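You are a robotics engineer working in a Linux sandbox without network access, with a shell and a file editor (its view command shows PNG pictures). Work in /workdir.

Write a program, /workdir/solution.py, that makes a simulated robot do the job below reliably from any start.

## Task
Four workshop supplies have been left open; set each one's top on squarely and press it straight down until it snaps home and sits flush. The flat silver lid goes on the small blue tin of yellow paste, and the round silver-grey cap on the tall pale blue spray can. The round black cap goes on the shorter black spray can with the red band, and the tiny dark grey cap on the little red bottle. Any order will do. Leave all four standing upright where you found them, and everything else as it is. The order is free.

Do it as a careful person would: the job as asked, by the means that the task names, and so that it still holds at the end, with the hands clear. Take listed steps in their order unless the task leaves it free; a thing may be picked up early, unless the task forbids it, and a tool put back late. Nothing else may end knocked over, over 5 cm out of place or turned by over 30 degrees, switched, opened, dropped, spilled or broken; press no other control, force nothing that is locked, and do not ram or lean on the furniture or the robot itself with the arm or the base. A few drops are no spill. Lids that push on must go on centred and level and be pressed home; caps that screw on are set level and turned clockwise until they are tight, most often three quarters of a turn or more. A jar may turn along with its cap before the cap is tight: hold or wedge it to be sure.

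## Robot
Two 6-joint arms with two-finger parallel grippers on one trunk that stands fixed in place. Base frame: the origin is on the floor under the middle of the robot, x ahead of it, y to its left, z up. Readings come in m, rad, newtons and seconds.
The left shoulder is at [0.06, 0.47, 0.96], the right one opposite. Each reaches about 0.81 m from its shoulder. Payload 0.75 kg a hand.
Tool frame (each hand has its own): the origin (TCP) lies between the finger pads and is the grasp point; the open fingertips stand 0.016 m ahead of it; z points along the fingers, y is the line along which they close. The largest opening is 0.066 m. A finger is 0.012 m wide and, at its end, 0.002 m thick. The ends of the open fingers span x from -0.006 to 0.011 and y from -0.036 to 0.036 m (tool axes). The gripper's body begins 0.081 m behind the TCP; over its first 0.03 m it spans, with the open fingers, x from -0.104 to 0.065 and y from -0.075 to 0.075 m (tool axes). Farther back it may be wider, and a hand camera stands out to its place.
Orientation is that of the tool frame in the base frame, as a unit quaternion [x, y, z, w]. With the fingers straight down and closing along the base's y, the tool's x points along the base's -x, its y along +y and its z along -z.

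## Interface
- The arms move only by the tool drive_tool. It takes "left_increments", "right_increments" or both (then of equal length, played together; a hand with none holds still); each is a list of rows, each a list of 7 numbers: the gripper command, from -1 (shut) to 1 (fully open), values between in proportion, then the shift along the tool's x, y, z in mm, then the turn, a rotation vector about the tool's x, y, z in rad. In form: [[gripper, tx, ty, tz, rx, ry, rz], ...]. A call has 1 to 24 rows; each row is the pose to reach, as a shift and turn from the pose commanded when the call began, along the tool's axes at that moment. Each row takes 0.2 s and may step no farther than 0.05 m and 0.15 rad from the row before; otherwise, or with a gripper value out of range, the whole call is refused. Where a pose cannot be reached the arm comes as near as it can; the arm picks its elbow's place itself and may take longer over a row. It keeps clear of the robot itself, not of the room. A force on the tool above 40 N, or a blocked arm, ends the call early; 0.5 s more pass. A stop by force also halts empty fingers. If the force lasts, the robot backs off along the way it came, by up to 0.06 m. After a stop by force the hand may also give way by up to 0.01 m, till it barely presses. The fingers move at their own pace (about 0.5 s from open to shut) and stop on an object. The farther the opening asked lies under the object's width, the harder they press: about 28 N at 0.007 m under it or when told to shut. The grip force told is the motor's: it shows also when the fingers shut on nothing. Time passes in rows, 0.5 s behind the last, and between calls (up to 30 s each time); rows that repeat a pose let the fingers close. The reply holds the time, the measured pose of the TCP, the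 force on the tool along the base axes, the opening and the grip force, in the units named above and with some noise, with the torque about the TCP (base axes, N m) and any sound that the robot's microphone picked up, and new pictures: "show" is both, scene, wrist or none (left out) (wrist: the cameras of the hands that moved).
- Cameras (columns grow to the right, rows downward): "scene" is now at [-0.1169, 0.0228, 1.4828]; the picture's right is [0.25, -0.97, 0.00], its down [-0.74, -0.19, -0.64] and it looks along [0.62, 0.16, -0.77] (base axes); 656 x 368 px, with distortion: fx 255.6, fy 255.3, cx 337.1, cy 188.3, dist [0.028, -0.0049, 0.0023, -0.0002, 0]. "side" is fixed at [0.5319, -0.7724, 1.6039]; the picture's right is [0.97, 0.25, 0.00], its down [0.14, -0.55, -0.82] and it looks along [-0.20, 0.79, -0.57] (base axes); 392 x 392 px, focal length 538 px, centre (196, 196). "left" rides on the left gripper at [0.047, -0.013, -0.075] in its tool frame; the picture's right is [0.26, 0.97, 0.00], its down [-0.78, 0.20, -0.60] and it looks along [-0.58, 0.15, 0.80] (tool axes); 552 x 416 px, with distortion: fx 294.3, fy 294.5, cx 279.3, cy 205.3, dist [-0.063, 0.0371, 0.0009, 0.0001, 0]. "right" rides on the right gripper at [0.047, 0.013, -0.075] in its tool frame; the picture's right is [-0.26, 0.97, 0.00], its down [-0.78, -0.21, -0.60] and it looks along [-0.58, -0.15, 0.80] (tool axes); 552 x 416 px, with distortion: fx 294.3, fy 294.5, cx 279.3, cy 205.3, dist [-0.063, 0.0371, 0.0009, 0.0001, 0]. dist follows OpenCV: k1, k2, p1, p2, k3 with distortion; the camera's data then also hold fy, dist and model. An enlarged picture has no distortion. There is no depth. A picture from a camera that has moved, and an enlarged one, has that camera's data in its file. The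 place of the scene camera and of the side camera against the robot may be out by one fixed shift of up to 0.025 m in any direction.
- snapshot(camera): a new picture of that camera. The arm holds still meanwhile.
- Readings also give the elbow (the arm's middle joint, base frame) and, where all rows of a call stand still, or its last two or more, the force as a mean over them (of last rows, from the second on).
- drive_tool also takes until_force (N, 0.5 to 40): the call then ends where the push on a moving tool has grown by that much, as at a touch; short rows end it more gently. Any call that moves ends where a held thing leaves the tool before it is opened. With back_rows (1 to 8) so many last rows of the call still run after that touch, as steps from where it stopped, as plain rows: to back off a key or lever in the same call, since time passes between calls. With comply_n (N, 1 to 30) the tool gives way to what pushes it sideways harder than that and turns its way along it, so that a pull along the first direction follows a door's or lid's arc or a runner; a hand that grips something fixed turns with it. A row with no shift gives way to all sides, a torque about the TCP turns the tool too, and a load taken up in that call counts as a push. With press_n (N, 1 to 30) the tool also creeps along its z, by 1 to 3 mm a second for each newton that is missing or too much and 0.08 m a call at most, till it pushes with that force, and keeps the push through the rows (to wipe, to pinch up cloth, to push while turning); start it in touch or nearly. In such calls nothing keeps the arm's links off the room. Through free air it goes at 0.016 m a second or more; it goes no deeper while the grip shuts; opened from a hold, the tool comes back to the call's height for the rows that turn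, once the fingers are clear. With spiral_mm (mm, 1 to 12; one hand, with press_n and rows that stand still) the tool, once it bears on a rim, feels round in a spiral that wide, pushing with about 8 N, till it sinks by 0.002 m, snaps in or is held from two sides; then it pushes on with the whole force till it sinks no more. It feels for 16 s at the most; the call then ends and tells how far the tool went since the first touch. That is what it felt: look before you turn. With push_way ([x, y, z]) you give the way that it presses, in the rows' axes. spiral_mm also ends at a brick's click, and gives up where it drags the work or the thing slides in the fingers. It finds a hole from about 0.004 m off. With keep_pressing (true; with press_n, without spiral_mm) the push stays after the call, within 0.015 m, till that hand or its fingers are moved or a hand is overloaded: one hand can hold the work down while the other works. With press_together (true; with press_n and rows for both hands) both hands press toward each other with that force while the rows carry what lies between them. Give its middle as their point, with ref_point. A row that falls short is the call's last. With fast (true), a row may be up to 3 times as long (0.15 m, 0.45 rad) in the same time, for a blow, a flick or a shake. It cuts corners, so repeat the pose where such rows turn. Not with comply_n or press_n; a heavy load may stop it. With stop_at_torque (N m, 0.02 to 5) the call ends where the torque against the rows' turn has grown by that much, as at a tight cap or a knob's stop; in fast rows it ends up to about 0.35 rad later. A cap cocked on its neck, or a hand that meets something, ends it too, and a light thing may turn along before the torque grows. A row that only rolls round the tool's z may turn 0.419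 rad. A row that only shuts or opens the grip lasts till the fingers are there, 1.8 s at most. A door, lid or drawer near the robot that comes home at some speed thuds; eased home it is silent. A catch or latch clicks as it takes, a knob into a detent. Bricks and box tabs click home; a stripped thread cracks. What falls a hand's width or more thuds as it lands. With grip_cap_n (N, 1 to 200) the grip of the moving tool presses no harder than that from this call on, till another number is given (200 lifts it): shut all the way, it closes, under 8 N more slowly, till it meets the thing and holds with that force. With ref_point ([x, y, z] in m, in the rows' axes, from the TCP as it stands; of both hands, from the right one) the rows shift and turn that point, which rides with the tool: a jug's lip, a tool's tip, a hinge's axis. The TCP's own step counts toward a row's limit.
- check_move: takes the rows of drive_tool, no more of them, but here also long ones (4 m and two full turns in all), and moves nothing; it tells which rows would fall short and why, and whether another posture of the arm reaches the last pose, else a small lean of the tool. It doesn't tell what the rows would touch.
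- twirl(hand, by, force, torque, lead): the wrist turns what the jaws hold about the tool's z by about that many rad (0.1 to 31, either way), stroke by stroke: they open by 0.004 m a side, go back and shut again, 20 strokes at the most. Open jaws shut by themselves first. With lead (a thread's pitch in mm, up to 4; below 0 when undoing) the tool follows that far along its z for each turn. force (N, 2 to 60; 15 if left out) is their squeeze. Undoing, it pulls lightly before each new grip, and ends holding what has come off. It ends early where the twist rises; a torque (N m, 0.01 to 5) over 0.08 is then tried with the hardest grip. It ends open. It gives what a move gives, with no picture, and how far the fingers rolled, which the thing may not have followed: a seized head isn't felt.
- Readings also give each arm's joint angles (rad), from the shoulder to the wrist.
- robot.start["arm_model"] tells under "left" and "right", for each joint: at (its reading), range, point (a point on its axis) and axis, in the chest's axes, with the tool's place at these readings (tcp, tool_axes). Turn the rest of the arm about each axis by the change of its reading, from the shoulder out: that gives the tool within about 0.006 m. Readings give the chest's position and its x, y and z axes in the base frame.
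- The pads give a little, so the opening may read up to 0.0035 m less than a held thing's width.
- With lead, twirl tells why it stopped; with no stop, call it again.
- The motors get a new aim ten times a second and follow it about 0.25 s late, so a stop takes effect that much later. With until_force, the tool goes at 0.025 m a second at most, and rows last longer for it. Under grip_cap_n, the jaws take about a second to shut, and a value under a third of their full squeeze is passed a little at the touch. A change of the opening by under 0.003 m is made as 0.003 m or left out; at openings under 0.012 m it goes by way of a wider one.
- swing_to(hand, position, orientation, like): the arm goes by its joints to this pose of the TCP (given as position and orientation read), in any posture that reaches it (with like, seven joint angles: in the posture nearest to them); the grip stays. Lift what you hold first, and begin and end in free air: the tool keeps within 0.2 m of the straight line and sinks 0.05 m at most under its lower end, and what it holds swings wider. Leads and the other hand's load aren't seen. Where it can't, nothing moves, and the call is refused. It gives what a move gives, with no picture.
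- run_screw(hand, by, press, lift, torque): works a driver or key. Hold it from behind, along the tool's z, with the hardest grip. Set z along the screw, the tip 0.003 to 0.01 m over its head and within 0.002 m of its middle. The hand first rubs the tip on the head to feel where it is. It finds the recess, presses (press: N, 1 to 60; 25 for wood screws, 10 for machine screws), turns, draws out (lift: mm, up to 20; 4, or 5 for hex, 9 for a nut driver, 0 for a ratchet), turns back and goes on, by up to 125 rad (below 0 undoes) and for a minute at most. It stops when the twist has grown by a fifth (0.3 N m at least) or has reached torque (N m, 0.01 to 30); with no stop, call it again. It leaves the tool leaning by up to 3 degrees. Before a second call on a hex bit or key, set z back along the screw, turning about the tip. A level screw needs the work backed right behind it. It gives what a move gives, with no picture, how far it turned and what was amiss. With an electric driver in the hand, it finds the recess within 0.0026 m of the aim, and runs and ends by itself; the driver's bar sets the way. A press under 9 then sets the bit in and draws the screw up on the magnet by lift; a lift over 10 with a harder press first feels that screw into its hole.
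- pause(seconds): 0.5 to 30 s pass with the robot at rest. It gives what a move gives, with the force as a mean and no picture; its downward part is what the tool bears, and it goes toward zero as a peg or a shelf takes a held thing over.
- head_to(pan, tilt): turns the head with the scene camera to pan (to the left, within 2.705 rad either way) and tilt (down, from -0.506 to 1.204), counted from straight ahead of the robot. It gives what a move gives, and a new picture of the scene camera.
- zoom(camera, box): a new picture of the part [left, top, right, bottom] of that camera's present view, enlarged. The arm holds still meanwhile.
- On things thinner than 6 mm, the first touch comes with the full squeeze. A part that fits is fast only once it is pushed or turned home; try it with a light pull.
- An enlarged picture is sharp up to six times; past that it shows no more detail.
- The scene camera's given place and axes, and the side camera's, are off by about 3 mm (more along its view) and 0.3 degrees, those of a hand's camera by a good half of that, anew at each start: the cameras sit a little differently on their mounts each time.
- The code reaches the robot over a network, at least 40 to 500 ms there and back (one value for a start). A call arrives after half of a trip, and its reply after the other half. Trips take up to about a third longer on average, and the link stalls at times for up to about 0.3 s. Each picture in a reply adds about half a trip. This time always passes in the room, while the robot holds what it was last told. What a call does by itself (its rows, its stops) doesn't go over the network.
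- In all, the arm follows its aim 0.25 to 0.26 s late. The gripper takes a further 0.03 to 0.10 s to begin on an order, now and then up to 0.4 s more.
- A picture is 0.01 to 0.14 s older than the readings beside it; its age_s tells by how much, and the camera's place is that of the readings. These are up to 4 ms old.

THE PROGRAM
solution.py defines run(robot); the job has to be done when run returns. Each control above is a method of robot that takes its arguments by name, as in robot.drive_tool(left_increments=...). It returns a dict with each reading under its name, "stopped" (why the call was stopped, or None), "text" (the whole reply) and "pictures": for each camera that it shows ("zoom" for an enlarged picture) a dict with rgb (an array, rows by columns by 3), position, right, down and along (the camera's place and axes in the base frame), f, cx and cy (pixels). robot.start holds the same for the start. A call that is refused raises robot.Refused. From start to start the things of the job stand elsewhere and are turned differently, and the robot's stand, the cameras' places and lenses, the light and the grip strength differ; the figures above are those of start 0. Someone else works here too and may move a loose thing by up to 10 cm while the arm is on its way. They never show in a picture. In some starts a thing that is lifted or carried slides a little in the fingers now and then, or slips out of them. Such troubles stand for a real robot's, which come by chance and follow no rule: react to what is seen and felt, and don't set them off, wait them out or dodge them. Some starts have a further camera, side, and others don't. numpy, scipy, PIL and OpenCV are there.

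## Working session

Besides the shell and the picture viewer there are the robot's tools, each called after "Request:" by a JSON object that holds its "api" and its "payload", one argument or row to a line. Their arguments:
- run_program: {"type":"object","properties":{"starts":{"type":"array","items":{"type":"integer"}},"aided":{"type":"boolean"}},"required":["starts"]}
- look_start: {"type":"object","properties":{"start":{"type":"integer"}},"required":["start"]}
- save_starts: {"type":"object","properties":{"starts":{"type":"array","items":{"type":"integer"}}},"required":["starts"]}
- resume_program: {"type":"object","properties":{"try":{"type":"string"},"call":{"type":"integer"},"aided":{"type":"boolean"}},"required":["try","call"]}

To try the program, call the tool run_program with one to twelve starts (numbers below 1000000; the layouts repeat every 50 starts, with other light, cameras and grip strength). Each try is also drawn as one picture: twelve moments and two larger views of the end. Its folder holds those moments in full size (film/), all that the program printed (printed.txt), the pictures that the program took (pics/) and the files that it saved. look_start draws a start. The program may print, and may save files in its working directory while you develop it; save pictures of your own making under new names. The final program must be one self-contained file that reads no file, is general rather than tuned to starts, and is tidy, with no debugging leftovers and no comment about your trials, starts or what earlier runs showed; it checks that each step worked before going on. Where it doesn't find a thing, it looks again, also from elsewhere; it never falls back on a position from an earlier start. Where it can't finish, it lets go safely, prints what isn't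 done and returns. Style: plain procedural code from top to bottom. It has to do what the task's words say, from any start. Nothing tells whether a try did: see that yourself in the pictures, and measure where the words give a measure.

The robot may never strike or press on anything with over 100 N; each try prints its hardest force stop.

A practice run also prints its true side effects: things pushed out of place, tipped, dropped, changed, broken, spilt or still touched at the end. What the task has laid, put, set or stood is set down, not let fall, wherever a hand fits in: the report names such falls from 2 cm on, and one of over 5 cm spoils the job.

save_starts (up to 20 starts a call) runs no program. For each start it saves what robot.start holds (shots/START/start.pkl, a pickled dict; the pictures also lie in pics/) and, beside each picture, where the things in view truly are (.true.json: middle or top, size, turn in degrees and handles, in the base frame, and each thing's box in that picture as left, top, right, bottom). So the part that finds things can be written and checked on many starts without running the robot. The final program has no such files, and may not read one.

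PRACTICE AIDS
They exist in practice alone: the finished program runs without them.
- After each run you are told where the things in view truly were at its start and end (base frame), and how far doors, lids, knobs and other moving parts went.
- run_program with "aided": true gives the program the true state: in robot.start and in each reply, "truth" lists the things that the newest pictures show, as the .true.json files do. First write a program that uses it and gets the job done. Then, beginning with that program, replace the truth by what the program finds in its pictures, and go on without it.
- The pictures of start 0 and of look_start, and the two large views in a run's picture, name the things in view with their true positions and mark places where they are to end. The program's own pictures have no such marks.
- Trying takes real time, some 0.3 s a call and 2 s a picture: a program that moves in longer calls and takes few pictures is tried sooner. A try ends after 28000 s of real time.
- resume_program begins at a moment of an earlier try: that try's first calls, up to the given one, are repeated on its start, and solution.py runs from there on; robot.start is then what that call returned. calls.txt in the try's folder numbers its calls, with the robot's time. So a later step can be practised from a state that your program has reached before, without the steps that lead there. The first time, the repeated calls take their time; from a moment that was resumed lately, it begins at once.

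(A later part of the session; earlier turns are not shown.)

View /workdir/v/a.png

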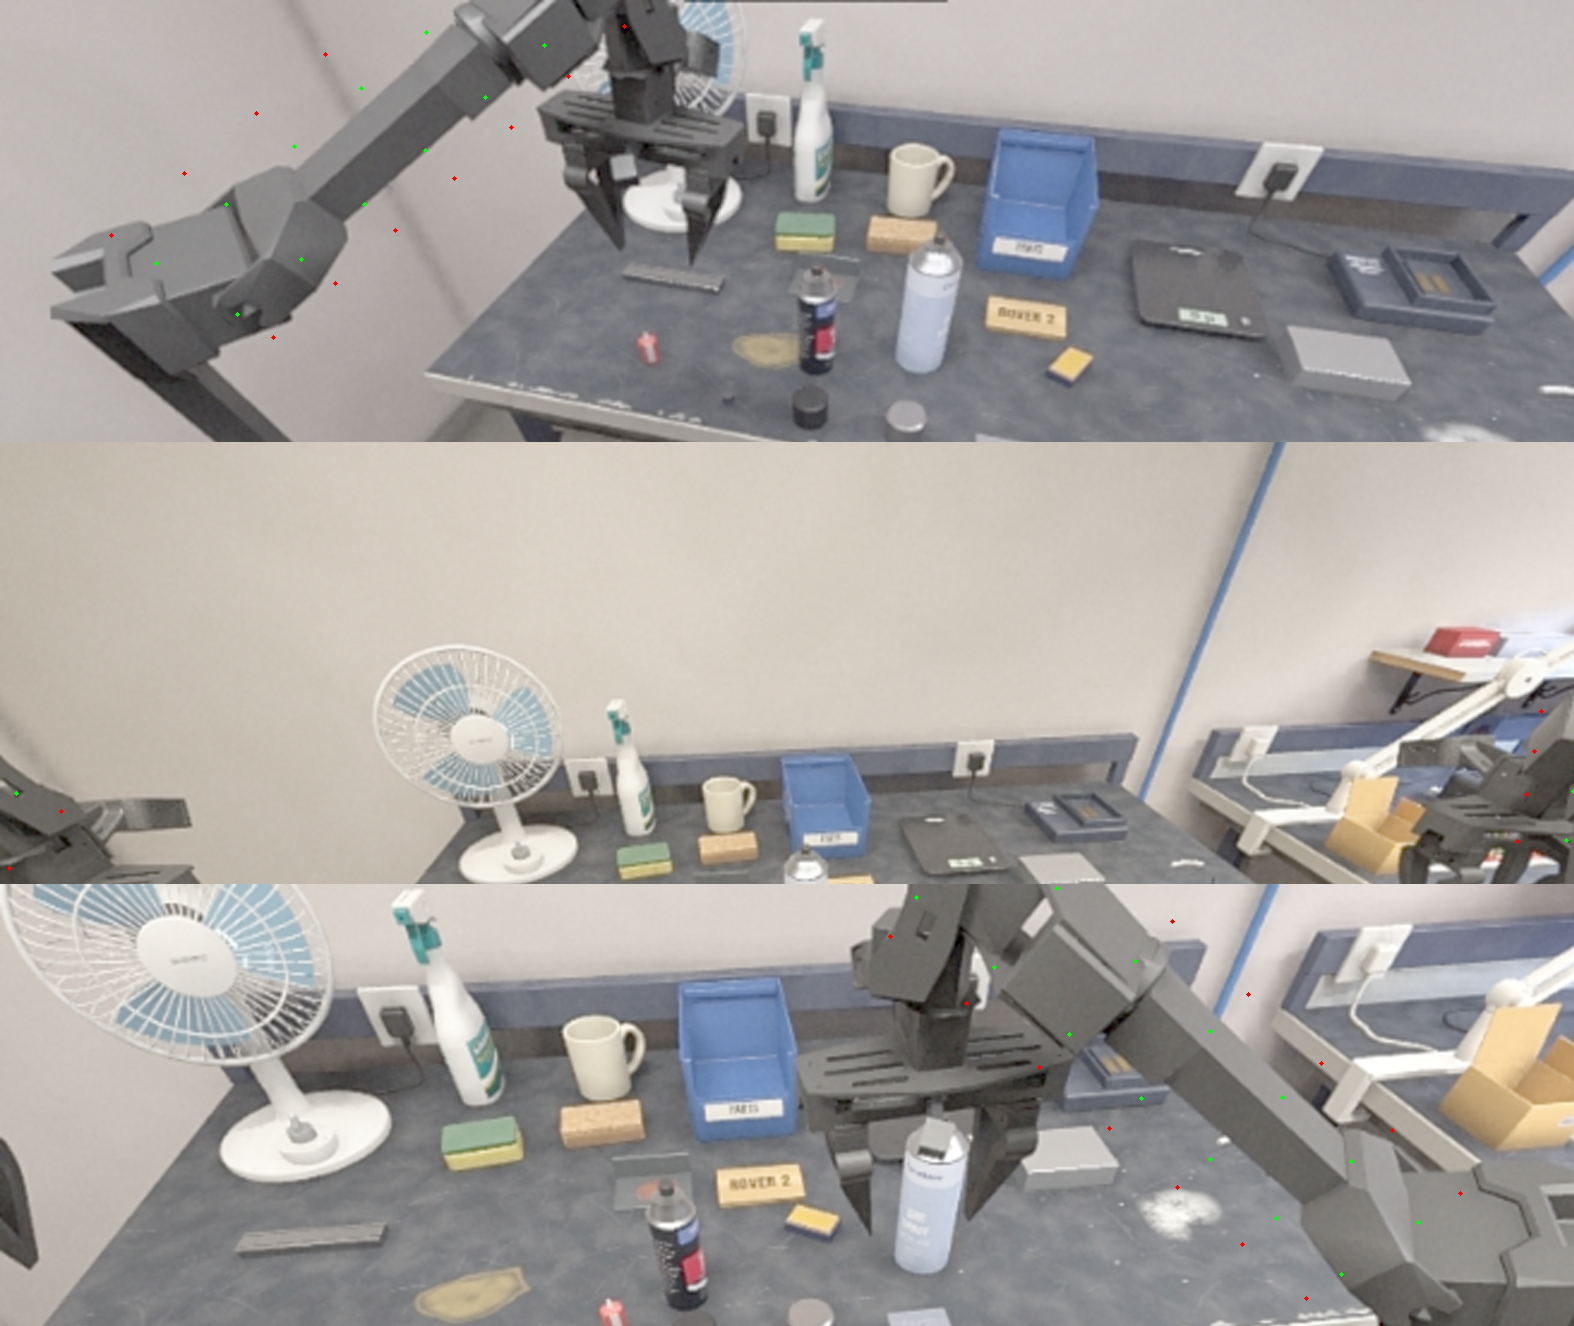

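View /workdir/runs/015_start0/film.png

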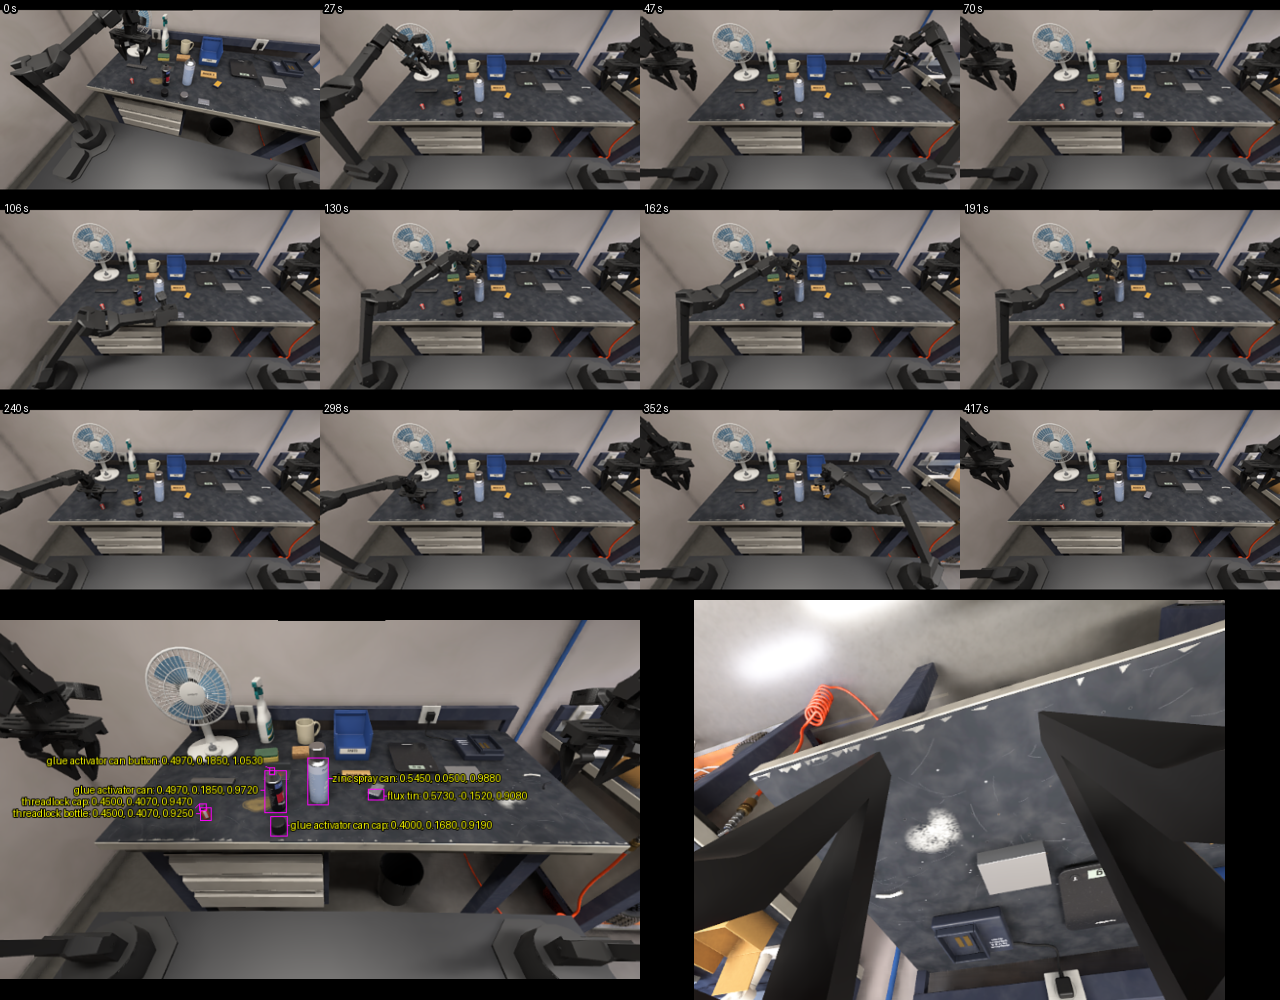

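```bash
cd /workdir && ls && wc -l src/* && cat mk.py && cat src/p1_geom.py src/p2_calib.py
```

```text
__pycache__
cal6.pkl
core.py
dev.py
dev_log.py
dm.py
ed.py
job6.pkl
loc0.pkl
loc6.pkl
mk.py
mont.py
pics
probe1.py
probe2.py
probe3.py
rr.py
runs
shapes_dev.py
shots
solution.py
src
start0
t1.py
t10.py
t11.py
t12.py
t13.py
t14.py
t15.py
t16.py
t17.py
t18.py
t19.py
t2.py
t20.py
t21.py
t22.py
t23.py
t24.py
t25.py
t3.py
t4.py
t5.py
t6.py
t7.py
t8.py
t9.py
tab.py
truth.py
v
viz.py
  190 src/p1_geom.py
  187 src/p2_calib.py
  116 src/p3_shapes.py
  132 src/p4_find.py
  147 src/p5_motion.py
  142 src/p6_plan.py
  144 src/p7_hand.py
 1058 total
import glob,sys
def source(dev=False):
    s=''.join(open(f).read() for f in sorted(glob.glob('/workdir/src/p*.py')))
    return s if dev else ''.join(l for l in s.splitlines(True) if not l.rstrip().endswith('#dev'))
if __name__=='__main__':
    s=source(len(sys.argv)>1)
    for f in sys.argv[1:]: s+='\n\n'+open(f).read()
    open('/workdir/solution.py','w').write(s)
    compile(s,'solution.py','exec')
import itertools
from types import SimpleNamespace

import cv2
import numpy as np
from numpy.linalg import inv, norm
from scipy.spatial import ConvexHull
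from scipy.spatial.transform import Rotation

MM = 0.001
DEG = np.pi / 180
BENCH = 0.9  # height of the bench top; the calibration takes up any difference
UP = np.array([0.0, 0.0, 1.0])
HANDS = ("left", "right")


# ---------------------------------------------------------------- geometry

def unit(v):
    return v / norm(v, axis=-1, keepdims=True)


def turn(vector):
    return cv2.Rodrigues(np.array(vector, float))[0]


def turn_vector(rotation):
    return Rotation.from_matrix(rotation).as_rotvec()


def pose(rotation, place):
    frame = np.eye(4)
    frame[:3, :3], frame[:3, 3] = rotation, place
    return frame


def nudged(frame, change):
    """The frame shifted by change[:3] and turned about its origin by change[3:]."""
    return pose(turn(change[3:]) @ frame[:3, :3], frame[:3, 3] + change[:3])


def shifted(frame, shift):
    return pose(frame[:3, :3], frame[:3, 3] + shift)


def difference(frame, other):
    """The change that takes other to frame."""
    return np.r_[frame[:3, 3] - other[:3, 3], turn_vector(frame[:3, :3] @ other[:3, :3].T)]


def placed(frame, points):
    return points @ frame[:3, :3].T + frame[:3, 3]


def standing(x, y, yaw=0.0):
    return pose(turn(UP * yaw), (x, y, BENCH))


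def yaw_of(frame):
    return np.arctan2(frame[1, 0], frame[0, 0])


def lean(frame):
    return np.arccos(np.clip(frame[2, 2], -1, 1))


def given_camera(picture):
    axes = np.array([picture["right"], picture["down"], picture["along"]]).T
    return pose(turn(turn_vector(axes)), picture["position"])


def project(picture, camera, points):
    seen = (points - camera[:3, 3]) @ camera[:3, :3]
    depth = np.maximum(seen[..., 2], 1e-4)
    x, y = seen[..., 0] / depth, seen[..., 1] / depth
    if "dist" in picture:
        k1, k2, p1, p2, k3 = picture["dist"]
        r2 = np.minimum(x * x + y * y, 3.0)
        gain = 1 + r2 * (k1 + r2 * (k2 + r2 * k3))
        x, y = (x * gain + 2 * p1 * x * y + p2 * (r2 + 2 * x * x),
                y * gain + p1 * (r2 + 2 * y * y) + 2 * p2 * x * y)
    return np.stack([picture["cx"] + picture["f"] * x,
                     picture["cy"] + picture.get("fy", picture["f"]) * y], -1)


def sight_lines(picture):
    """The line of sight of every pixel, in the camera's own axes."""
    rows, columns = picture["rgb"].shape[:2]
    pixels = np.stack(np.meshgrid(np.arange(columns), np.arange(rows)), -1).astype(float)
    lens = np.array([[picture["f"], 0, picture["cx"]],
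                     [0, picture.get("fy", picture["f"]), picture["cy"]], [0, 0, 1]])
    flat = cv2.undistortPoints(pixels.reshape(-1, 1, 2), lens, np.array(picture.get("dist", [0.0] * 5)))
    return np.dstack([flat.reshape(rows, columns, 2), np.ones((rows, columns))])


def on_bench(camera, lines):
    ways = lines @ camera[:3, :3].T
    return camera[:3, 3] + ways * ((BENCH - camera[2, 3]) / np.minimum(ways[..., 2:], -1e-3))


def in_picture(picture, pixels, border=0):
    rows, columns = picture["rgb"].shape[:2]
    return np.all((pixels >= border) & (pixels <= np.array([columns, rows]) - 1 - border), -1)


def sample(image, pixels):
    pixels = pixels.astype(np.float32)
    return cv2.remap(image, pixels[..., 0], pixels[..., 1], cv2.INTER_LINEAR)


def slopes(function, size, step=1e-5):
    """The derivatives at zero of a function of a vector, along a new last axis."""
    here = function(np.zeros(size))
    return np.stack([(function(change * step) - here) / step for change in np.eye(size)], -1)


# ---------------------------------------------------------------- the arms' kinematics

def about_y(angle):
    c, s, o = np.cos(angle), np.sin(angle), np.zeros_like(angle)
    return np.stack([c, o, s, o, o + 1, o, -s, o, c], -1).reshape(np.shape(angle) + (3, 3))


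def about_z(angle):
    c, s, o = np.cos(angle), np.sin(angle), np.zeros_like(angle)
    return np.stack([c, -s, o, s, c, o, o, o, o + 1], -1).reshape(np.shape(angle) + (3, 3))


def describe_arm(start, hand):
    """Link lengths, limits and camera mount of one arm, with its state for the control."""
    model, joints = start["arm_model"][hand], [0, 1, 3, 4, 5, 6]
    chest = np.array(start["chest position"])
    shoulder, elbow, wrist = (chest + model["point"][k] for k in (1, 3, 5))
    tool = pose(turn(turn_vector(np.array(model["tool_axes"]).T)), chest + model["tcp"])
    mirror = np.sign(model["axis"][0][2])
    signs = np.array([mirror, 1, 1, mirror, 1, mirror])
    joint_angles = signs * np.array(model["at"])[joints]
    upper = (elbow - shoulder) @ about_z(joint_angles[0])
    return SimpleNamespace(
        name=hand, shoulder=shoulder, limits=np.array(model["range"])[joints],
        lengths=(norm(upper), norm(wrist - elbow), norm(tool[:3, 3] - wrist)),
        bend=np.arctan2(upper[0], upper[2]) - joint_angles[1],
        mount=inv(tool) @ given_camera(start["pictures"][hand]),
        errors=np.arange(21) + 6 + 21 * HANDS.index(hand),
        aim=None, way=np.array([0, 1.0, 0, 0, 0, 0]), opening=0.066, held=None, calibrated_at=joint_angles)


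def links(arm, q):
    """Elbow, wrist, tool axes and tool point for joint angles of any leading shape."""
    waist = about_z(q[..., 0])
    elbow = arm.shoulder + arm.lengths[0] * (waist @ about_y(q[..., 1] + arm.bend))[..., 2]
    forearm = waist @ about_y(q[..., 1] + q[..., 2])
    wrist = elbow + arm.lengths[1] * forearm[..., 2]
    axes = forearm @ about_z(q[..., 3]) @ about_y(q[..., 4]) @ about_z(q[..., 5])
    return elbow, wrist, axes, wrist + arm.lengths[2] * axes[..., 2]


def forward(arm, q):
    return pose(*links(arm, q)[2:])


def jacobian(arm, q):
    elbow, wrist, axes, tip = links(arm, q)
    across = about_z(q[0])[:, 1]
    hinges = np.array([UP, across, across, unit(wrist - elbow), axes @ about_z(-q[5])[:, 1], axes[:, 2]])
    points = np.array([arm.shoulder, arm.shoulder, elbow, wrist, wrist, wrist])
    return np.vstack([np.cross(hinges, tip - points).T, hinges.T])


def inverse(arm, frames):
    """Joint angles for tool frames of any leading shape; the elbow is straight where out of reach."""
    upper, fore, hand = arm.lengths
    wrist = frames[..., :3, 3] - hand * frames[..., :3, 2] - arm.shoulder
    waist = np.arctan2(wrist[..., 1], wrist[..., 0])
    elbow = np.arccos(np.clip((np.sum(wrist ** 2, -1) - upper ** 2 - fore ** 2) / (2 * upper * fore), -1, 1))
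    slope = (np.arctan2(norm(wrist[..., :2], axis=-1), wrist[..., 2])
             - np.arctan2(fore * np.sin(elbow), upper + fore * np.cos(elbow)))
    rest = np.swapaxes(about_z(waist) @ about_y(slope + elbow), -1, -2) @ frames[..., :3, :3]
    return np.stack([waist, slope - arm.bend, elbow + arm.bend,
                     np.arctan2(rest[..., 1, 2], rest[..., 0, 2]),
                     np.arccos(np.clip(rest[..., 2, 2], -1, 1)),
                     np.arctan2(rest[..., 2, 1], -rest[..., 2, 0])], -1)


def weight_torques(arm, q):
    """About what each joint bears of the arm's own weight (N m)."""
    elbow, wrist, _, tip = links(arm, q)
    out = about_z(q[..., 0])[..., 0]
    upper, fore, hand = (np.sum(link * out, -1) for link in (elbow - arm.shoulder, wrist - elbow, tip - wrist))
    return np.stack([0 * hand, 20 * upper + 12 * fore + 2.5 * hand, 12 * fore + 2.5 * hand, 0 * hand, 2.5 * hand, 0 * hand], -1)


# ---------------------------------------------------------------- calibration
# One Kalman state holds the scene camera's error (6 numbers) and, for each arm, its joints'
# offsets (6), its sag (3), its camera's seat (6) and a rest that drifts as the arm travels (6).
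# It is measured by matching the bench's grain in a hand's picture with the survey picture.

SCENE_SPREAD = [15 * MM] * 3 + [0.35 * DEG] * 3
ARM_SPREAD = ([0.008] * 3 + [0.04] * 3 + [0.001, 0.002, 0.01] + [2 * MM] * 3 + [0.25 * DEG] * 3
              + [2 * MM, 2 * MM, 4 * MM] + [0.1 * DEG] * 3)
DRIFT = np.array([0.4 * MM] * 3 + [0.06 * DEG] * 3)  # for each root of a radian travelled


def bent(arm, errors, q):
    """The angles that the links truly have at these readings."""
    sag = np.zeros(6)
    sag[[1, 2, 4]] = errors[6:9]
    return q + errors[:6] + sag * (weight_torques(arm, q) - (0, 6.0, 3.5, 0, 0, 0))


def tool_error(arm, errors, q):
    """The true tool frame in the axes of the one that is read."""
    return inv(forward(arm, q)) @ nudged(forward(arm, bent(arm, errors, q)), errors[15:])


def joints_for(job, arm, tools):
    """The joint readings at which the tool truly has these frames, of any leading shape."""
    errors, tools = job.errors[arm.errors], np.array(tools)
    tools[..., :3, 3] -= errors[15:18]
    tools[..., :3, :3] = turn(-errors[18:]) @ tools[..., :3, :3]
    q = inverse(arm, tools)
    return 2 * q - bent(arm, errors, q)


def true_tool(job, arm):
    return arm.read @ tool_error(arm, job.errors[arm.errors], arm.q)


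def true_camera(job, picture, errors=None):
    errors = job.errors if errors is None else errors
    arm = picture["arm"]
    if arm is None:
        return nudged(given_camera(picture), errors[:6])
    return picture_tool(picture, errors) @ nudged(np.eye(4), errors[arm.errors][9:15]) @ arm.mount


def picture_tool(picture, errors):
    arm = picture["arm"]
    return given_camera(picture) @ inv(arm.mount) @ tool_error(arm, errors[arm.errors], picture["q"])


def log_grey(picture):
    return np.log(picture["rgb"].astype(np.float32).mean(2) + 5)


def grain(grey, valid, blur):
    weight = valid.astype(np.float32)
    fine, coarse = (cv2.GaussianBlur(grey * weight, (0, 0), s) / (cv2.GaussianBlur(weight, (0, 0), s) + 1e-6)
                    for s in (blur, 5 * blur))
    return np.tanh((fine - coarse) / 0.04) * weight


def match_patches(expected, valid, seen, half, search):
    """Where patches of the expected picture lie in the one seen, and how sharply in each direction."""
    seen = cv2.copyMakeBorder(seen, search, search, search, search, cv2.BORDER_CONSTANT, value=0)
    found = []
    for v in range(half, expected.shape[0] - half, half + 2):
        for u in range(half, expected.shape[1] - half, half + 2):
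            patch = np.s_[v - half:v + half + 1, u - half:u + half + 1]
            if valid[patch].mean() < 0.85:
                continue
            window = seen[v - half:v + half + 1 + 2 * search, u - half:u + half + 1 + 2 * search]
            scores = cv2.matchTemplate(window, expected[patch], cv2.TM_CCOEFF_NORMED)
            _, best, _, (i, j) = cv2.minMaxLoc(scores)
            if best < 0.45 or min(i, j) == 0 or max(i, j) == 2 * search:
                continue
            near = scores[j - 1:j + 2, i - 1:i + 2].astype(float)
            skew = (near[0, 2] + near[2, 0] - near[0, 0] - near[2, 2]) / 4
            curve = np.array([[2 * best - near[1, 0] - near[1, 2], skew], [skew, 2 * best - near[0, 1] - near[2, 1]]])
            sharp, ways = np.linalg.eigh(curve)
            if sharp[0] > 1e-4:
                rest = np.linalg.solve(curve, [near[1, 2] - near[1, 0], near[2, 1] - near[0, 1]]) / 2
                there = np.array([u + i - search, v + j - search]) + np.clip(rest, -1, 1)
                found.append(((u, v), there, (ways * np.sqrt(sharp / sharp[1])).T))
    return [np.array(column) for column in zip(*found)]


def robust_update(misses, slope, spread, tolerance):
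    """Kalman step for pixel misses among which many are wrong: (change, new spread, number that agree)."""
    random, trust = np.random.default_rng(0), inv(spread)
    change, support = None, -1
    for _ in range(250):
        few = random.choice(len(misses), 3, replace=False)
        rows = slope[few].reshape(6, -1)
        guess = spread @ rows.T @ np.linalg.solve(rows @ spread @ rows.T + np.eye(6) * tolerance ** 2, misses[few].ravel())
        score = np.exp(-0.5 * np.sum((misses - slope @ guess) ** 2, 1) / tolerance ** 2).sum() - 0.1 * guess @ trust @ guess
        if change is None or score > support:
            change, support = guess, score
    rows = slope.reshape(2 * len(misses), -1)
    for _ in range(10):
        left = np.sum((misses - slope @ change) ** 2, 1) / tolerance ** 2
        weighted = rows.T * np.repeat(1 / (1 + left) ** 2, 2) / tolerance ** 2
        after = inv(trust + weighted @ rows)
        change = after @ weighted @ misses.ravel()
    return change, after, int(np.sum(left < 2))


def calibrate(job, picture):
    """Refine the calibration by one picture of a hand's camera; False if it shows too little bench."""
    arm, survey = picture["arm"], job.survey
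    drifting = arm.errors[15:]
    job.spread[drifting, drifting] += DRIFT ** 2 * np.abs(picture["q"] - arm.calibrated_at).sum()
    arm.calibrated_at = picture["q"]
    lines, grey, errors = sight_lines(picture), log_grey(picture), job.errors
    for blur, half, search, tolerance in ((1.6, 22, 50, 4.0), (1.1, 16, 8, 1.5), (1.0, 16, 3, 0.8)):
        camera, scene = true_camera(job, picture, errors), true_camera(job, survey, errors)
        spots = on_bench(camera, lines)
        there = project(survey, scene, spots)
        valid = ((sample(survey["bare"], there) > 0.99) & in_picture(survey, there)
                 & (norm(spots - camera[:3, 3], axis=-1) < 5 * (camera[2, 3] - BENCH)))
        matches = match_patches(grain(sample(survey["grey"], there), valid, blur), valid,
                                grain(grey, np.ones_like(valid), blur), half, search)
        if not matches or len(matches[0]) < 12:
            return False
        pixels, seen, sharpness = matches
        scene_lines = (spots[pixels[:, 1], pixels[:, 0]] - scene[:3, 3]) @ scene[:3, :3]

        def expected(change):
            marks = on_bench(true_camera(job, survey, errors + change), scene_lines)
            return np.einsum("nij,nj->ni", sharpness, project(picture, true_camera(job, picture, errors + change), marks) - seen)

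        slope = slopes(expected, len(errors))
        misses = slope @ (errors - job.errors) - expected(0 * errors)
        change, spread, agreeing = robust_update(misses, slope, job.spread, tolerance)
        errors = job.errors + change
    if agreeing < max(15, 0.5 * len(misses)):
        return False
    before, after = true_camera(job, survey), true_camera(job, survey, errors)
    for thing in job.things.values():
        if thing.frame is not None:
            foot = np.r_[thing.frame[:2, 3], BENCH]
            thing.frame = shifted(thing.frame, on_bench(after, placed(inv(before), foot)) - foot)
    job.errors, job.spread = errors, (spread + spread.T) / 2
    return True


# ---------------------------------------------------------------- the survey picture

SURVEY_FOCUS = 1400.0


def stitched(tiles):
    """Enlarged pictures of one view, joined into one."""
    low = np.min([-np.array([t["cx"], t["cy"]]) / t["f"] for t in tiles], 0) * SURVEY_FOCUS
    high = np.max([(np.array(t["rgb"].shape[1::-1]) - 1 - (t["cx"], t["cy"])) / t["f"] for t in tiles], 0) * SURVEY_FOCUS
    size = tuple((high - low).astype(int))
    total, weight = np.zeros(size[::-1] + (3,), np.float32), np.zeros(size[::-1], np.float32)
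    for tile in tiles:
        scale = SURVEY_FOCUS / tile["f"]
        warp = np.array([[scale, 0, -low[0] - scale * tile["cx"]], [0, scale, -low[1] - scale * tile["cy"]]])
        ramps = [np.clip(np.minimum(np.arange(n), np.arange(n)[::-1]) - 2, 0, 30) for n in tile["rgb"].shape[:2]]
        share = cv2.warpAffine(np.outer(*ramps).astype(np.float32), warp, size)
        total += share[..., None] * cv2.warpAffine(tile["rgb"].astype(np.float32), warp, size, flags=cv2.INTER_CUBIC)
        weight += share
    covered = weight > 0
    total[covered] /= weight[covered, None]
    total[~covered] = np.median(total[covered][::50], 0)
    return dict(tiles[0], rgb=np.clip(total + 0.5, 0, 255).astype(np.uint8), covered=covered,
                f=SURVEY_FOCUS, cx=-low[0], cy=-low[1], arm=None)


def bench_colour(job, picture):
    """The bench's colour in a picture: the median over the part of it where the work stands."""
    spots = np.stack(np.meshgrid(np.arange(0.4, 0.7, 0.004), np.arange(-0.45, 0.45, 0.004), [BENCH]), -1).reshape(-1, 3)
    pixels = project(picture, true_camera(job, picture), spots)
    pixels = pixels[in_picture(picture, pixels)].astype(int)
    colours = picture["rgb"][pixels[:, 1], pixels[:, 0]] if len(pixels) > 30 else picture["rgb"].reshape(-1, 3)
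    return np.median(colours, 0).astype(np.float32) + 5


def mark_bare_bench(job, survey):
    """Note which pixels of the survey show the bench top itself."""
    colour = np.log((cv2.medianBlur(survey["rgb"], 9).astype(np.float32) + 5) / bench_colour(job, survey))
    plain = (np.abs(colour.mean(2)) < 0.42) & (np.ptp(colour, axis=2) < 0.2) & survey["covered"]
    _, labels, sizes, _ = cv2.connectedComponentsWithStats(cv2.erode(plain.astype(np.uint8), np.ones((7, 7))))
    survey["bare"] = (labels == 1 + np.argmax(sizes[1:, cv2.CC_STAT_AREA])).astype(np.float32)
    survey["grey"] = log_grey(survey)
```

```bash
cd /workdir && cat src/p3_shapes.py src/p4_find.py
```

```text
# ---------------------------------------------------------------- the things' shapes

def ring(z, half_length, half_width, corner):
    angles = (np.arange(32) + 0.5) * np.pi / 16
    way = np.c_[np.cos(angles), np.sin(angles)]
    return np.c_[corner * way + np.sign(way) * (half_length - corner, half_width - corner), np.full(32, z)]


def solid(points):
    """A convex part from points in mm: its faces' planes, and its edges with the two faces beside each."""
    points = np.unique(np.round(points, 9), axis=0) * MM
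    hull = ConvexHull(points)
    faces = np.c_[np.repeat(np.arange(hull.nsimplex), 3), hull.neighbors.ravel()]
    ends = hull.simplices[:, [[1, 2], [0, 2], [0, 1]]].reshape(-1, 2)
    flatness = np.prod(hull.equations[faces, :3], 1).sum(1)
    real = (faces[:, 0] < faces[:, 1]) & (flatness < 0.99999)
    return SimpleNamespace(points=points, planes=np.unique(np.round(hull.equations, 7), axis=0),
                           edges=points[ends[real]], sides=hull.equations[faces[real]], sharp=flatness[real] < 0.9)


def lathe(*profile):
    return solid(np.vstack([ring(z, radius, radius, radius) for radius, z in profile]))


def rounded_box(length, width, low, high, radius):
    rings = []
    for angle in np.linspace(0, np.pi / 2, 7):
        corner, rise = radius * np.sin(angle), radius * (1 - np.cos(angle))
        rings += [ring(z, length / 2 - radius + corner, width / 2 - radius + corner, corner)
                  for z in (low + rise, high - rise)]
    return solid(np.vstack(rings))


def plate(length, width, low, high):
    return solid(np.vstack([ring(z, length / 2, width / 2, 0) for z in (low, high)]))


# A finger's sections along the tool's z: z, back and front x, inner and outer y from its pad.
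FINGER = np.array([(15.06, -1.19, 9.26, 0.0, 0.2), (-35.0, -18.4, 18.73, 4.6, 24.1), (-70.0, -26.0, 28.0, 7.8, 30.0)])


def finger(side, sections, gap=0.0):
    return solid(np.array([(x, side * (y + gap / 2), z) for z, back, front, inner, outer in sections
                           for x in (back, front) for y in (inner, outer)]))


FINGERS = {side: finger(side, FINGER + (0.6, -0.6, 0.6, -0.5, 1.0)) for side in (-1, 1)}


def parts_at(thing, frame):
    """A cap's skirt shows only once it is off the bench."""
    return thing.lifted if frame[2, 3] > BENCH + 4 * MM else thing.parts


def hidden(eye, points, part):
    """Which points the part hides from the eye, all in the part's own axes."""
    start = part.planes[:, :3] @ eye + part.planes[:, 3] + 0.2 * MM
    rate = (points - eye) @ part.planes[:, :3].T
    crossing = -start / np.where(rate == 0, 1e-12, rate)
    return np.where(rate < 0, crossing, 0).max(1) < np.minimum(np.where(rate >= 0, crossing, 1).min(1), 1)


def outline(picture, camera, thing, frame, blockers, count):
    """Points (in the thing's axes) on its visible edges, with their normals in the picture.

    Count points are spread over those of its edges that lie within the picture."""
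    eye, parts, edges = placed(inv(frame), camera[:3, 3]), parts_at(thing, frame), []
    for part in parts:
        facing = (part.sides @ np.r_[eye, 1] > 0).sum(1)
        edges.append(part.edges[(facing == 1) | (facing == 2) & part.sharp])
    edges = np.vstack(edges)
    reach = np.r_[0, np.cumsum(norm(np.cross(edges[:, 1] - edges[:, 0], unit(edges[:, 0] - eye)), axis=1))]
    index, share = np.divmod(np.interp((np.arange(6 * count) + 0.5) / (6 * count) * reach[-1], reach, np.arange(len(reach))), 1)
    first, last = edges[index.astype(int)].transpose(1, 0, 2)
    points = first + share[:, None] * (last - first)
    pixels = project(picture, camera, placed(frame, points))
    along = project(picture, camera, placed(frame, points + 1e-4 * unit(last - first))) - pixels
    seen = np.flatnonzero(in_picture(picture, pixels, 4) & (norm(along, axis=1) > 0))
    seen = seen[::max(round(len(seen) / count), 1)]
    for part, place in [(part, frame) for part in parts] + blockers:
        seen = seen[~hidden(placed(inv(place), camera[:3, 3]), placed(inv(place) @ frame, points[seen]), part)]
    return points[seen], unit(along[seen][:, ::-1] * (1, -1))


# ---------------------------------------------------------------- fitting shapes to pictures

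def edge_map(picture, blur=0):
    """Edges as vectors at twice their normal's angle; all clear edges count about alike."""
    maps = picture.setdefault("edges", {})
    if not maps:
        smooth = cv2.GaussianBlur(picture["rgb"].astype(np.float32), (0, 0), 1.1)
        dx, dy = cv2.Sobel(smooth, -1, 1, 0), cv2.Sobel(smooth, -1, 0, 1)
        energy = (dx * dx + dy * dy).sum(2)
        level = cv2.GaussianBlur(energy, (0, 0), 3) + 2 * np.median(energy[::4, ::4]) + 10
        maps[0] = np.dstack([(dx * dx - dy * dy).sum(2), 2 * (dx * dy).sum(2)]) / level[..., None]
    if blur not in maps:
        maps[blur] = cv2.GaussianBlur(maps[0], (0, 0), blur) * np.sqrt(1 + blur ** 2)
    return maps[blur]


def edge_strength(edges, pixels, normals):
    doubled = np.stack([normals[..., 0] ** 2 - normals[..., 1] ** 2, 2 * normals[..., 0] * normals[..., 1]], -1)
    return np.sum(sample(edges, pixels) * doubled, -1)


def nearest_edges(picture, pixels, normals, reach):
    """How far along each normal the likeliest edge lies (pixels), and how clear it is (0 to 1)."""
    steps = np.arange(-np.ceil(2 * reach) - 1, np.ceil(2 * reach) + 2)
    profile = edge_strength(edge_map(picture), pixels[:, None] + steps[:, None] * normals[:, None], normals[:, None])
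    before, here, after = profile[:, :-2], profile[:, 1:-1], profile[:, 2:]
    clear = np.clip(here / 1.5, 0, 1) * (here > before) * (here >= after)
    best = np.arange(len(pixels)), np.argmax(clear * np.exp(-0.5 * (steps[1:-1] / reach) ** 2), 1)
    rest = (after - before)[best] / np.maximum(2 * (2 * here - before - after)[best], 1e-6)
    return steps[1:-1][best[1]] + np.clip(rest, -0.5, 0.5), clear[best]


def fit(job, picture, thing, moved, spread, reaches=(5, 3, 2, 1.5, 1.5)):
    """Find the change for which the thing, in the frame moved(change), has its edges on the picture's.

    The spread tells how large each number of the change may be. Returns the change and the share
    of the edges that agree."""
    camera, blockers = true_camera(job, picture), blockers_of(job, picture, thing)
    change, trust = np.zeros(len(spread)), 1 / np.square(spread)
    for reach in reaches:
        points, normals = outline(picture, camera, thing, moved(change), blockers, 300)
        if len(points) < 25:
            return change, 0.0

        def pixels(more):
            return project(picture, camera, placed(moved(change + more), points))

        offsets, clear = nearest_edges(picture, pixels(0), normals, reach)
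        slope, step = slopes(lambda more: np.sum(pixels(more) * normals, 1), len(spread)), 0 * change
        for width in reach * np.array([2, 1, 0.7, 0.6, 0.6]):
            weighted = slope.T * clear / (1 + ((offsets - slope @ step) / width) ** 2) ** 2 / 20
            step = np.linalg.solve(weighted @ slope + np.diag(trust), weighted @ offsets - trust * change)
        change = change + step
    return change, np.mean(clear * np.exp(-0.5 * ((offsets - slope @ step) / 1.2) ** 2))


def fit_standing(job, picture, thing, frame, spread):
    spread = np.r_[spread[:5], spread[5] if thing.yaws > 1 else 1e-5]
    change, support = fit(job, picture, thing, lambda change: nudged(frame, change), spread)
    return nudged(frame, change), support


def pixels_per_metre(job, picture, place):
    return picture["f"] / norm(place - true_camera(job, picture)[:3, 3])


def scan(job, picture, thing, frame, shifts, blockers):
    """How well the thing's outline matches the picture at each shift from the frame."""
    camera = true_camera(job, picture)
    points, normals = outline(picture, camera, thing, frame, blockers, 100)
    if len(points) < 20:
        return np.zeros(len(shifts))
    edges = edge_map(picture, int(np.clip(pixels_per_metre(job, picture, frame[:3, 3]) * 0.8 * MM, 2, 6)))
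    pixels = project(picture, camera, placed(frame, points) + shifts[:, None])
    return np.clip(edge_strength(edges, pixels, normals), -0.5, 2).mean(1)


def likeness(job, picture, thing, points):
    """How far the picture has the thing's own colour at these points (0 to 1)."""
    if "tints" not in picture:
        picture["tints"] = np.log((cv2.blur(picture["rgb"], (7, 7)).astype(np.float32) + 5) / bench_colour(job, picture))
    pixels = project(picture, true_camera(job, picture), points)
    red, green, blue = sample(picture["tints"], pixels[None])[0].T
    return in_picture(picture, pixels) * np.clip(0.5 + np.min(thing.tint(red, green, blue), 0) / 0.3, 0, 1)


def swelling(thing, swell):
    """The map that widens and lengthens a thing about its middle, as a squeeze does to a thin cap."""
    return pose(np.diag(1 + swell[[0, 0, 1]]), -UP * swell[1] * thing.height / 2)


def blockers_of(job, picture, thing):
    """The parts that may stand between the camera and the thing, each with its frame."""
    parts = [(part, other.frame @ swelling(other, other.swell)) for other in job.things.values()
             if other is not thing and other.frame is not None for part in parts_at(other, other.frame)]
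    if picture["arm"] and thing.name != "fingers":
        tool = picture_tool(picture, job.errors)
        parts += [(FINGERS[side], shifted(tool, tool[:3, 1] * side * picture["gap"] / 2)) for side in (-1, 1)]
    return parts


STANDING_SPREAD = np.array([10 * MM, 10 * MM, 1 * MM, 0.1 * DEG, 0.1 * DEG, 10 * DEG])


def search(job, picture, thing, low, high):
    """The best place for the thing standing on the bench within a rectangle: (frame, score from 0 to 1)."""
    blockers, found, cell = blockers_of(job, picture, thing), [], 50 * MM
    for x, y in itertools.product(np.arange(low[0], high[0], cell), np.arange(low[1], high[1], cell)):
        spots = np.stack(np.meshgrid(np.arange(x, min(x + cell, high[0]), 1.5 * MM),
                                     np.arange(y, min(y + cell, high[1]), 1.5 * MM), BENCH), -1).reshape(-1, 3)
        spots = spots[np.mean([likeness(job, picture, thing, spots + point) for point in thing.swatch[::7]], 0) > 0.4]
        if len(spots):
            frames = [standing(*spots.mean(0)[:2], yaw) for yaw in np.arange(thing.yaws) * np.pi / thing.yaws]
            scores = np.array([scan(job, picture, thing, frame, spots - frame[:3, 3], blockers) for frame in frames])
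            yaw, spot = np.unravel_index(scores.argmax(), scores.shape)
            found.append((scores.max(), pose(frames[yaw][:3, :3], spots[spot])))
    best, camera = (None, 0.0), true_camera(job, picture)
    for _, frame in sorted(found, key=lambda entry: -entry[0])[:8]:
        frame, score = fit_standing(job, picture, thing, frame, STANDING_SPREAD)
        visible, whole = (len(outline(picture, camera, thing, frame, parts, 100)[0]) for parts in (blockers, []))
        score *= np.sqrt(visible / max(whole, 40)) * likeness(job, picture, thing, placed(frame, thing.swatch)).mean()
        if score > best[1]:
            best = frame, score
    return best


def describe_things():
    """The four supplies and their tops, large ones first; lengths in mm.

    A tint lists what is positive where a picture has the thing's colour, from the logarithms
    of red, green and blue against the bench's."""
    def thing(name, parts, bulk, yaws, swatch_height, tint, lifted=None):
        size = np.vstack([part.points for part in parts]).max(0)
        swatch = np.vstack([ring(swatch_height * MM, 1, 1, 1)[::2] * (*share * size[:2], 1) for share in (0.8, 0.5)])
        return name, SimpleNamespace(name=name, parts=parts, lifted=lifted or parts, bulk=np.array(bulk) * MM, height=bulk[-1][1] * MM,
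                                     yaws=yaws, swatch=swatch, tint=tint, frame=None, swell=np.zeros(2))

    def button(top):
        return lathe((7.4, top - 11.3), (7.4, top - 1), (6.4, top))

    things = dict([
        thing("blue can", [lathe((32, 0), (32, 153.4)), lathe((32, 153.4), (32, 156), (25.8, 166), (16.4, 174)),
                           lathe((16.4, 174), (16.4, 177)), button(192)], [(32, 163), (20, 177), (8, 192)],
              1, 120, lambda r, g, b: (g - 0.35, b - r + 0.25)),
        thing("black can", [lathe((25, 0), (25, 123.8), (21.1, 125.9)), lathe((21.1, 125.9), (16.1, 144)), button(159)],
              [(25, 126), (19, 144), (8, 159)], 1, 90, lambda r, g, b: (0.45 - np.minimum(r, g),)),
        thing("tin", [plate(56, 32, 16.85, 16.9)], [(35, 17)], 30, 17, lambda r, g, b: (g - 0.4, g - b - 0.25)),
        thing("bottle", [rounded_box(22, 16, 0, 40.2, 5), lathe((3.55, 40.2), (1.3, 50))], [(12, 40), (4, 50)],
              10, 36, lambda r, g, b: (r - 0.3, r - g - 0.1)),
        thing("silver cap", [lathe((25, 0), (25, 35), (22, 38))], [(25, 38)], 1, 38, lambda r, g, b: (g - 0.2,),
              [lathe((25, -5.25), (25, 35), (22, 38))]),
        thing("black cap", [lathe((23, 0), (23, 35), (20.1, 38))], [(23, 38)], 1, 38, lambda r, g, b: (0.25 - g,),
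              [lathe((23, -4.55), (23, 35), (20.1, 38))]),
        thing("lid", [plate(64.8, 40.8, 4.3, 4.35)], [(37, 5)], 30, 5, lambda r, g, b: (g - 0.35, 0.4 - np.abs(r - b))),
        thing("tiny cap", [lathe((8, 0), (7, 14))], [(8, 14)],
              1, 14, lambda r, g, b: (0.75 - g, g + 0.15, 0.4 - np.abs(r - b)))])
    for name, base, seat, width, hover, tip_height, pitch, soft in (
            ("lid", "tin", 17.5, 42, 25, 0.8, 10, False), ("tiny cap", "bottle", 40, 15.6, 15, 5.5, 15, False),
            ("black cap", "black can", 139, 46, 10, 18, 30, True), ("silver cap", "blue can", 172, 50, 10, 18, 30, True)):
        vars(things[name]).update(base=things[base], seat=seat * MM, width=width * MM, hover=hover * MM,
                                  tip_height=tip_height * MM, pitch=pitch * DEG, soft=soft, done=False)
    return things
```

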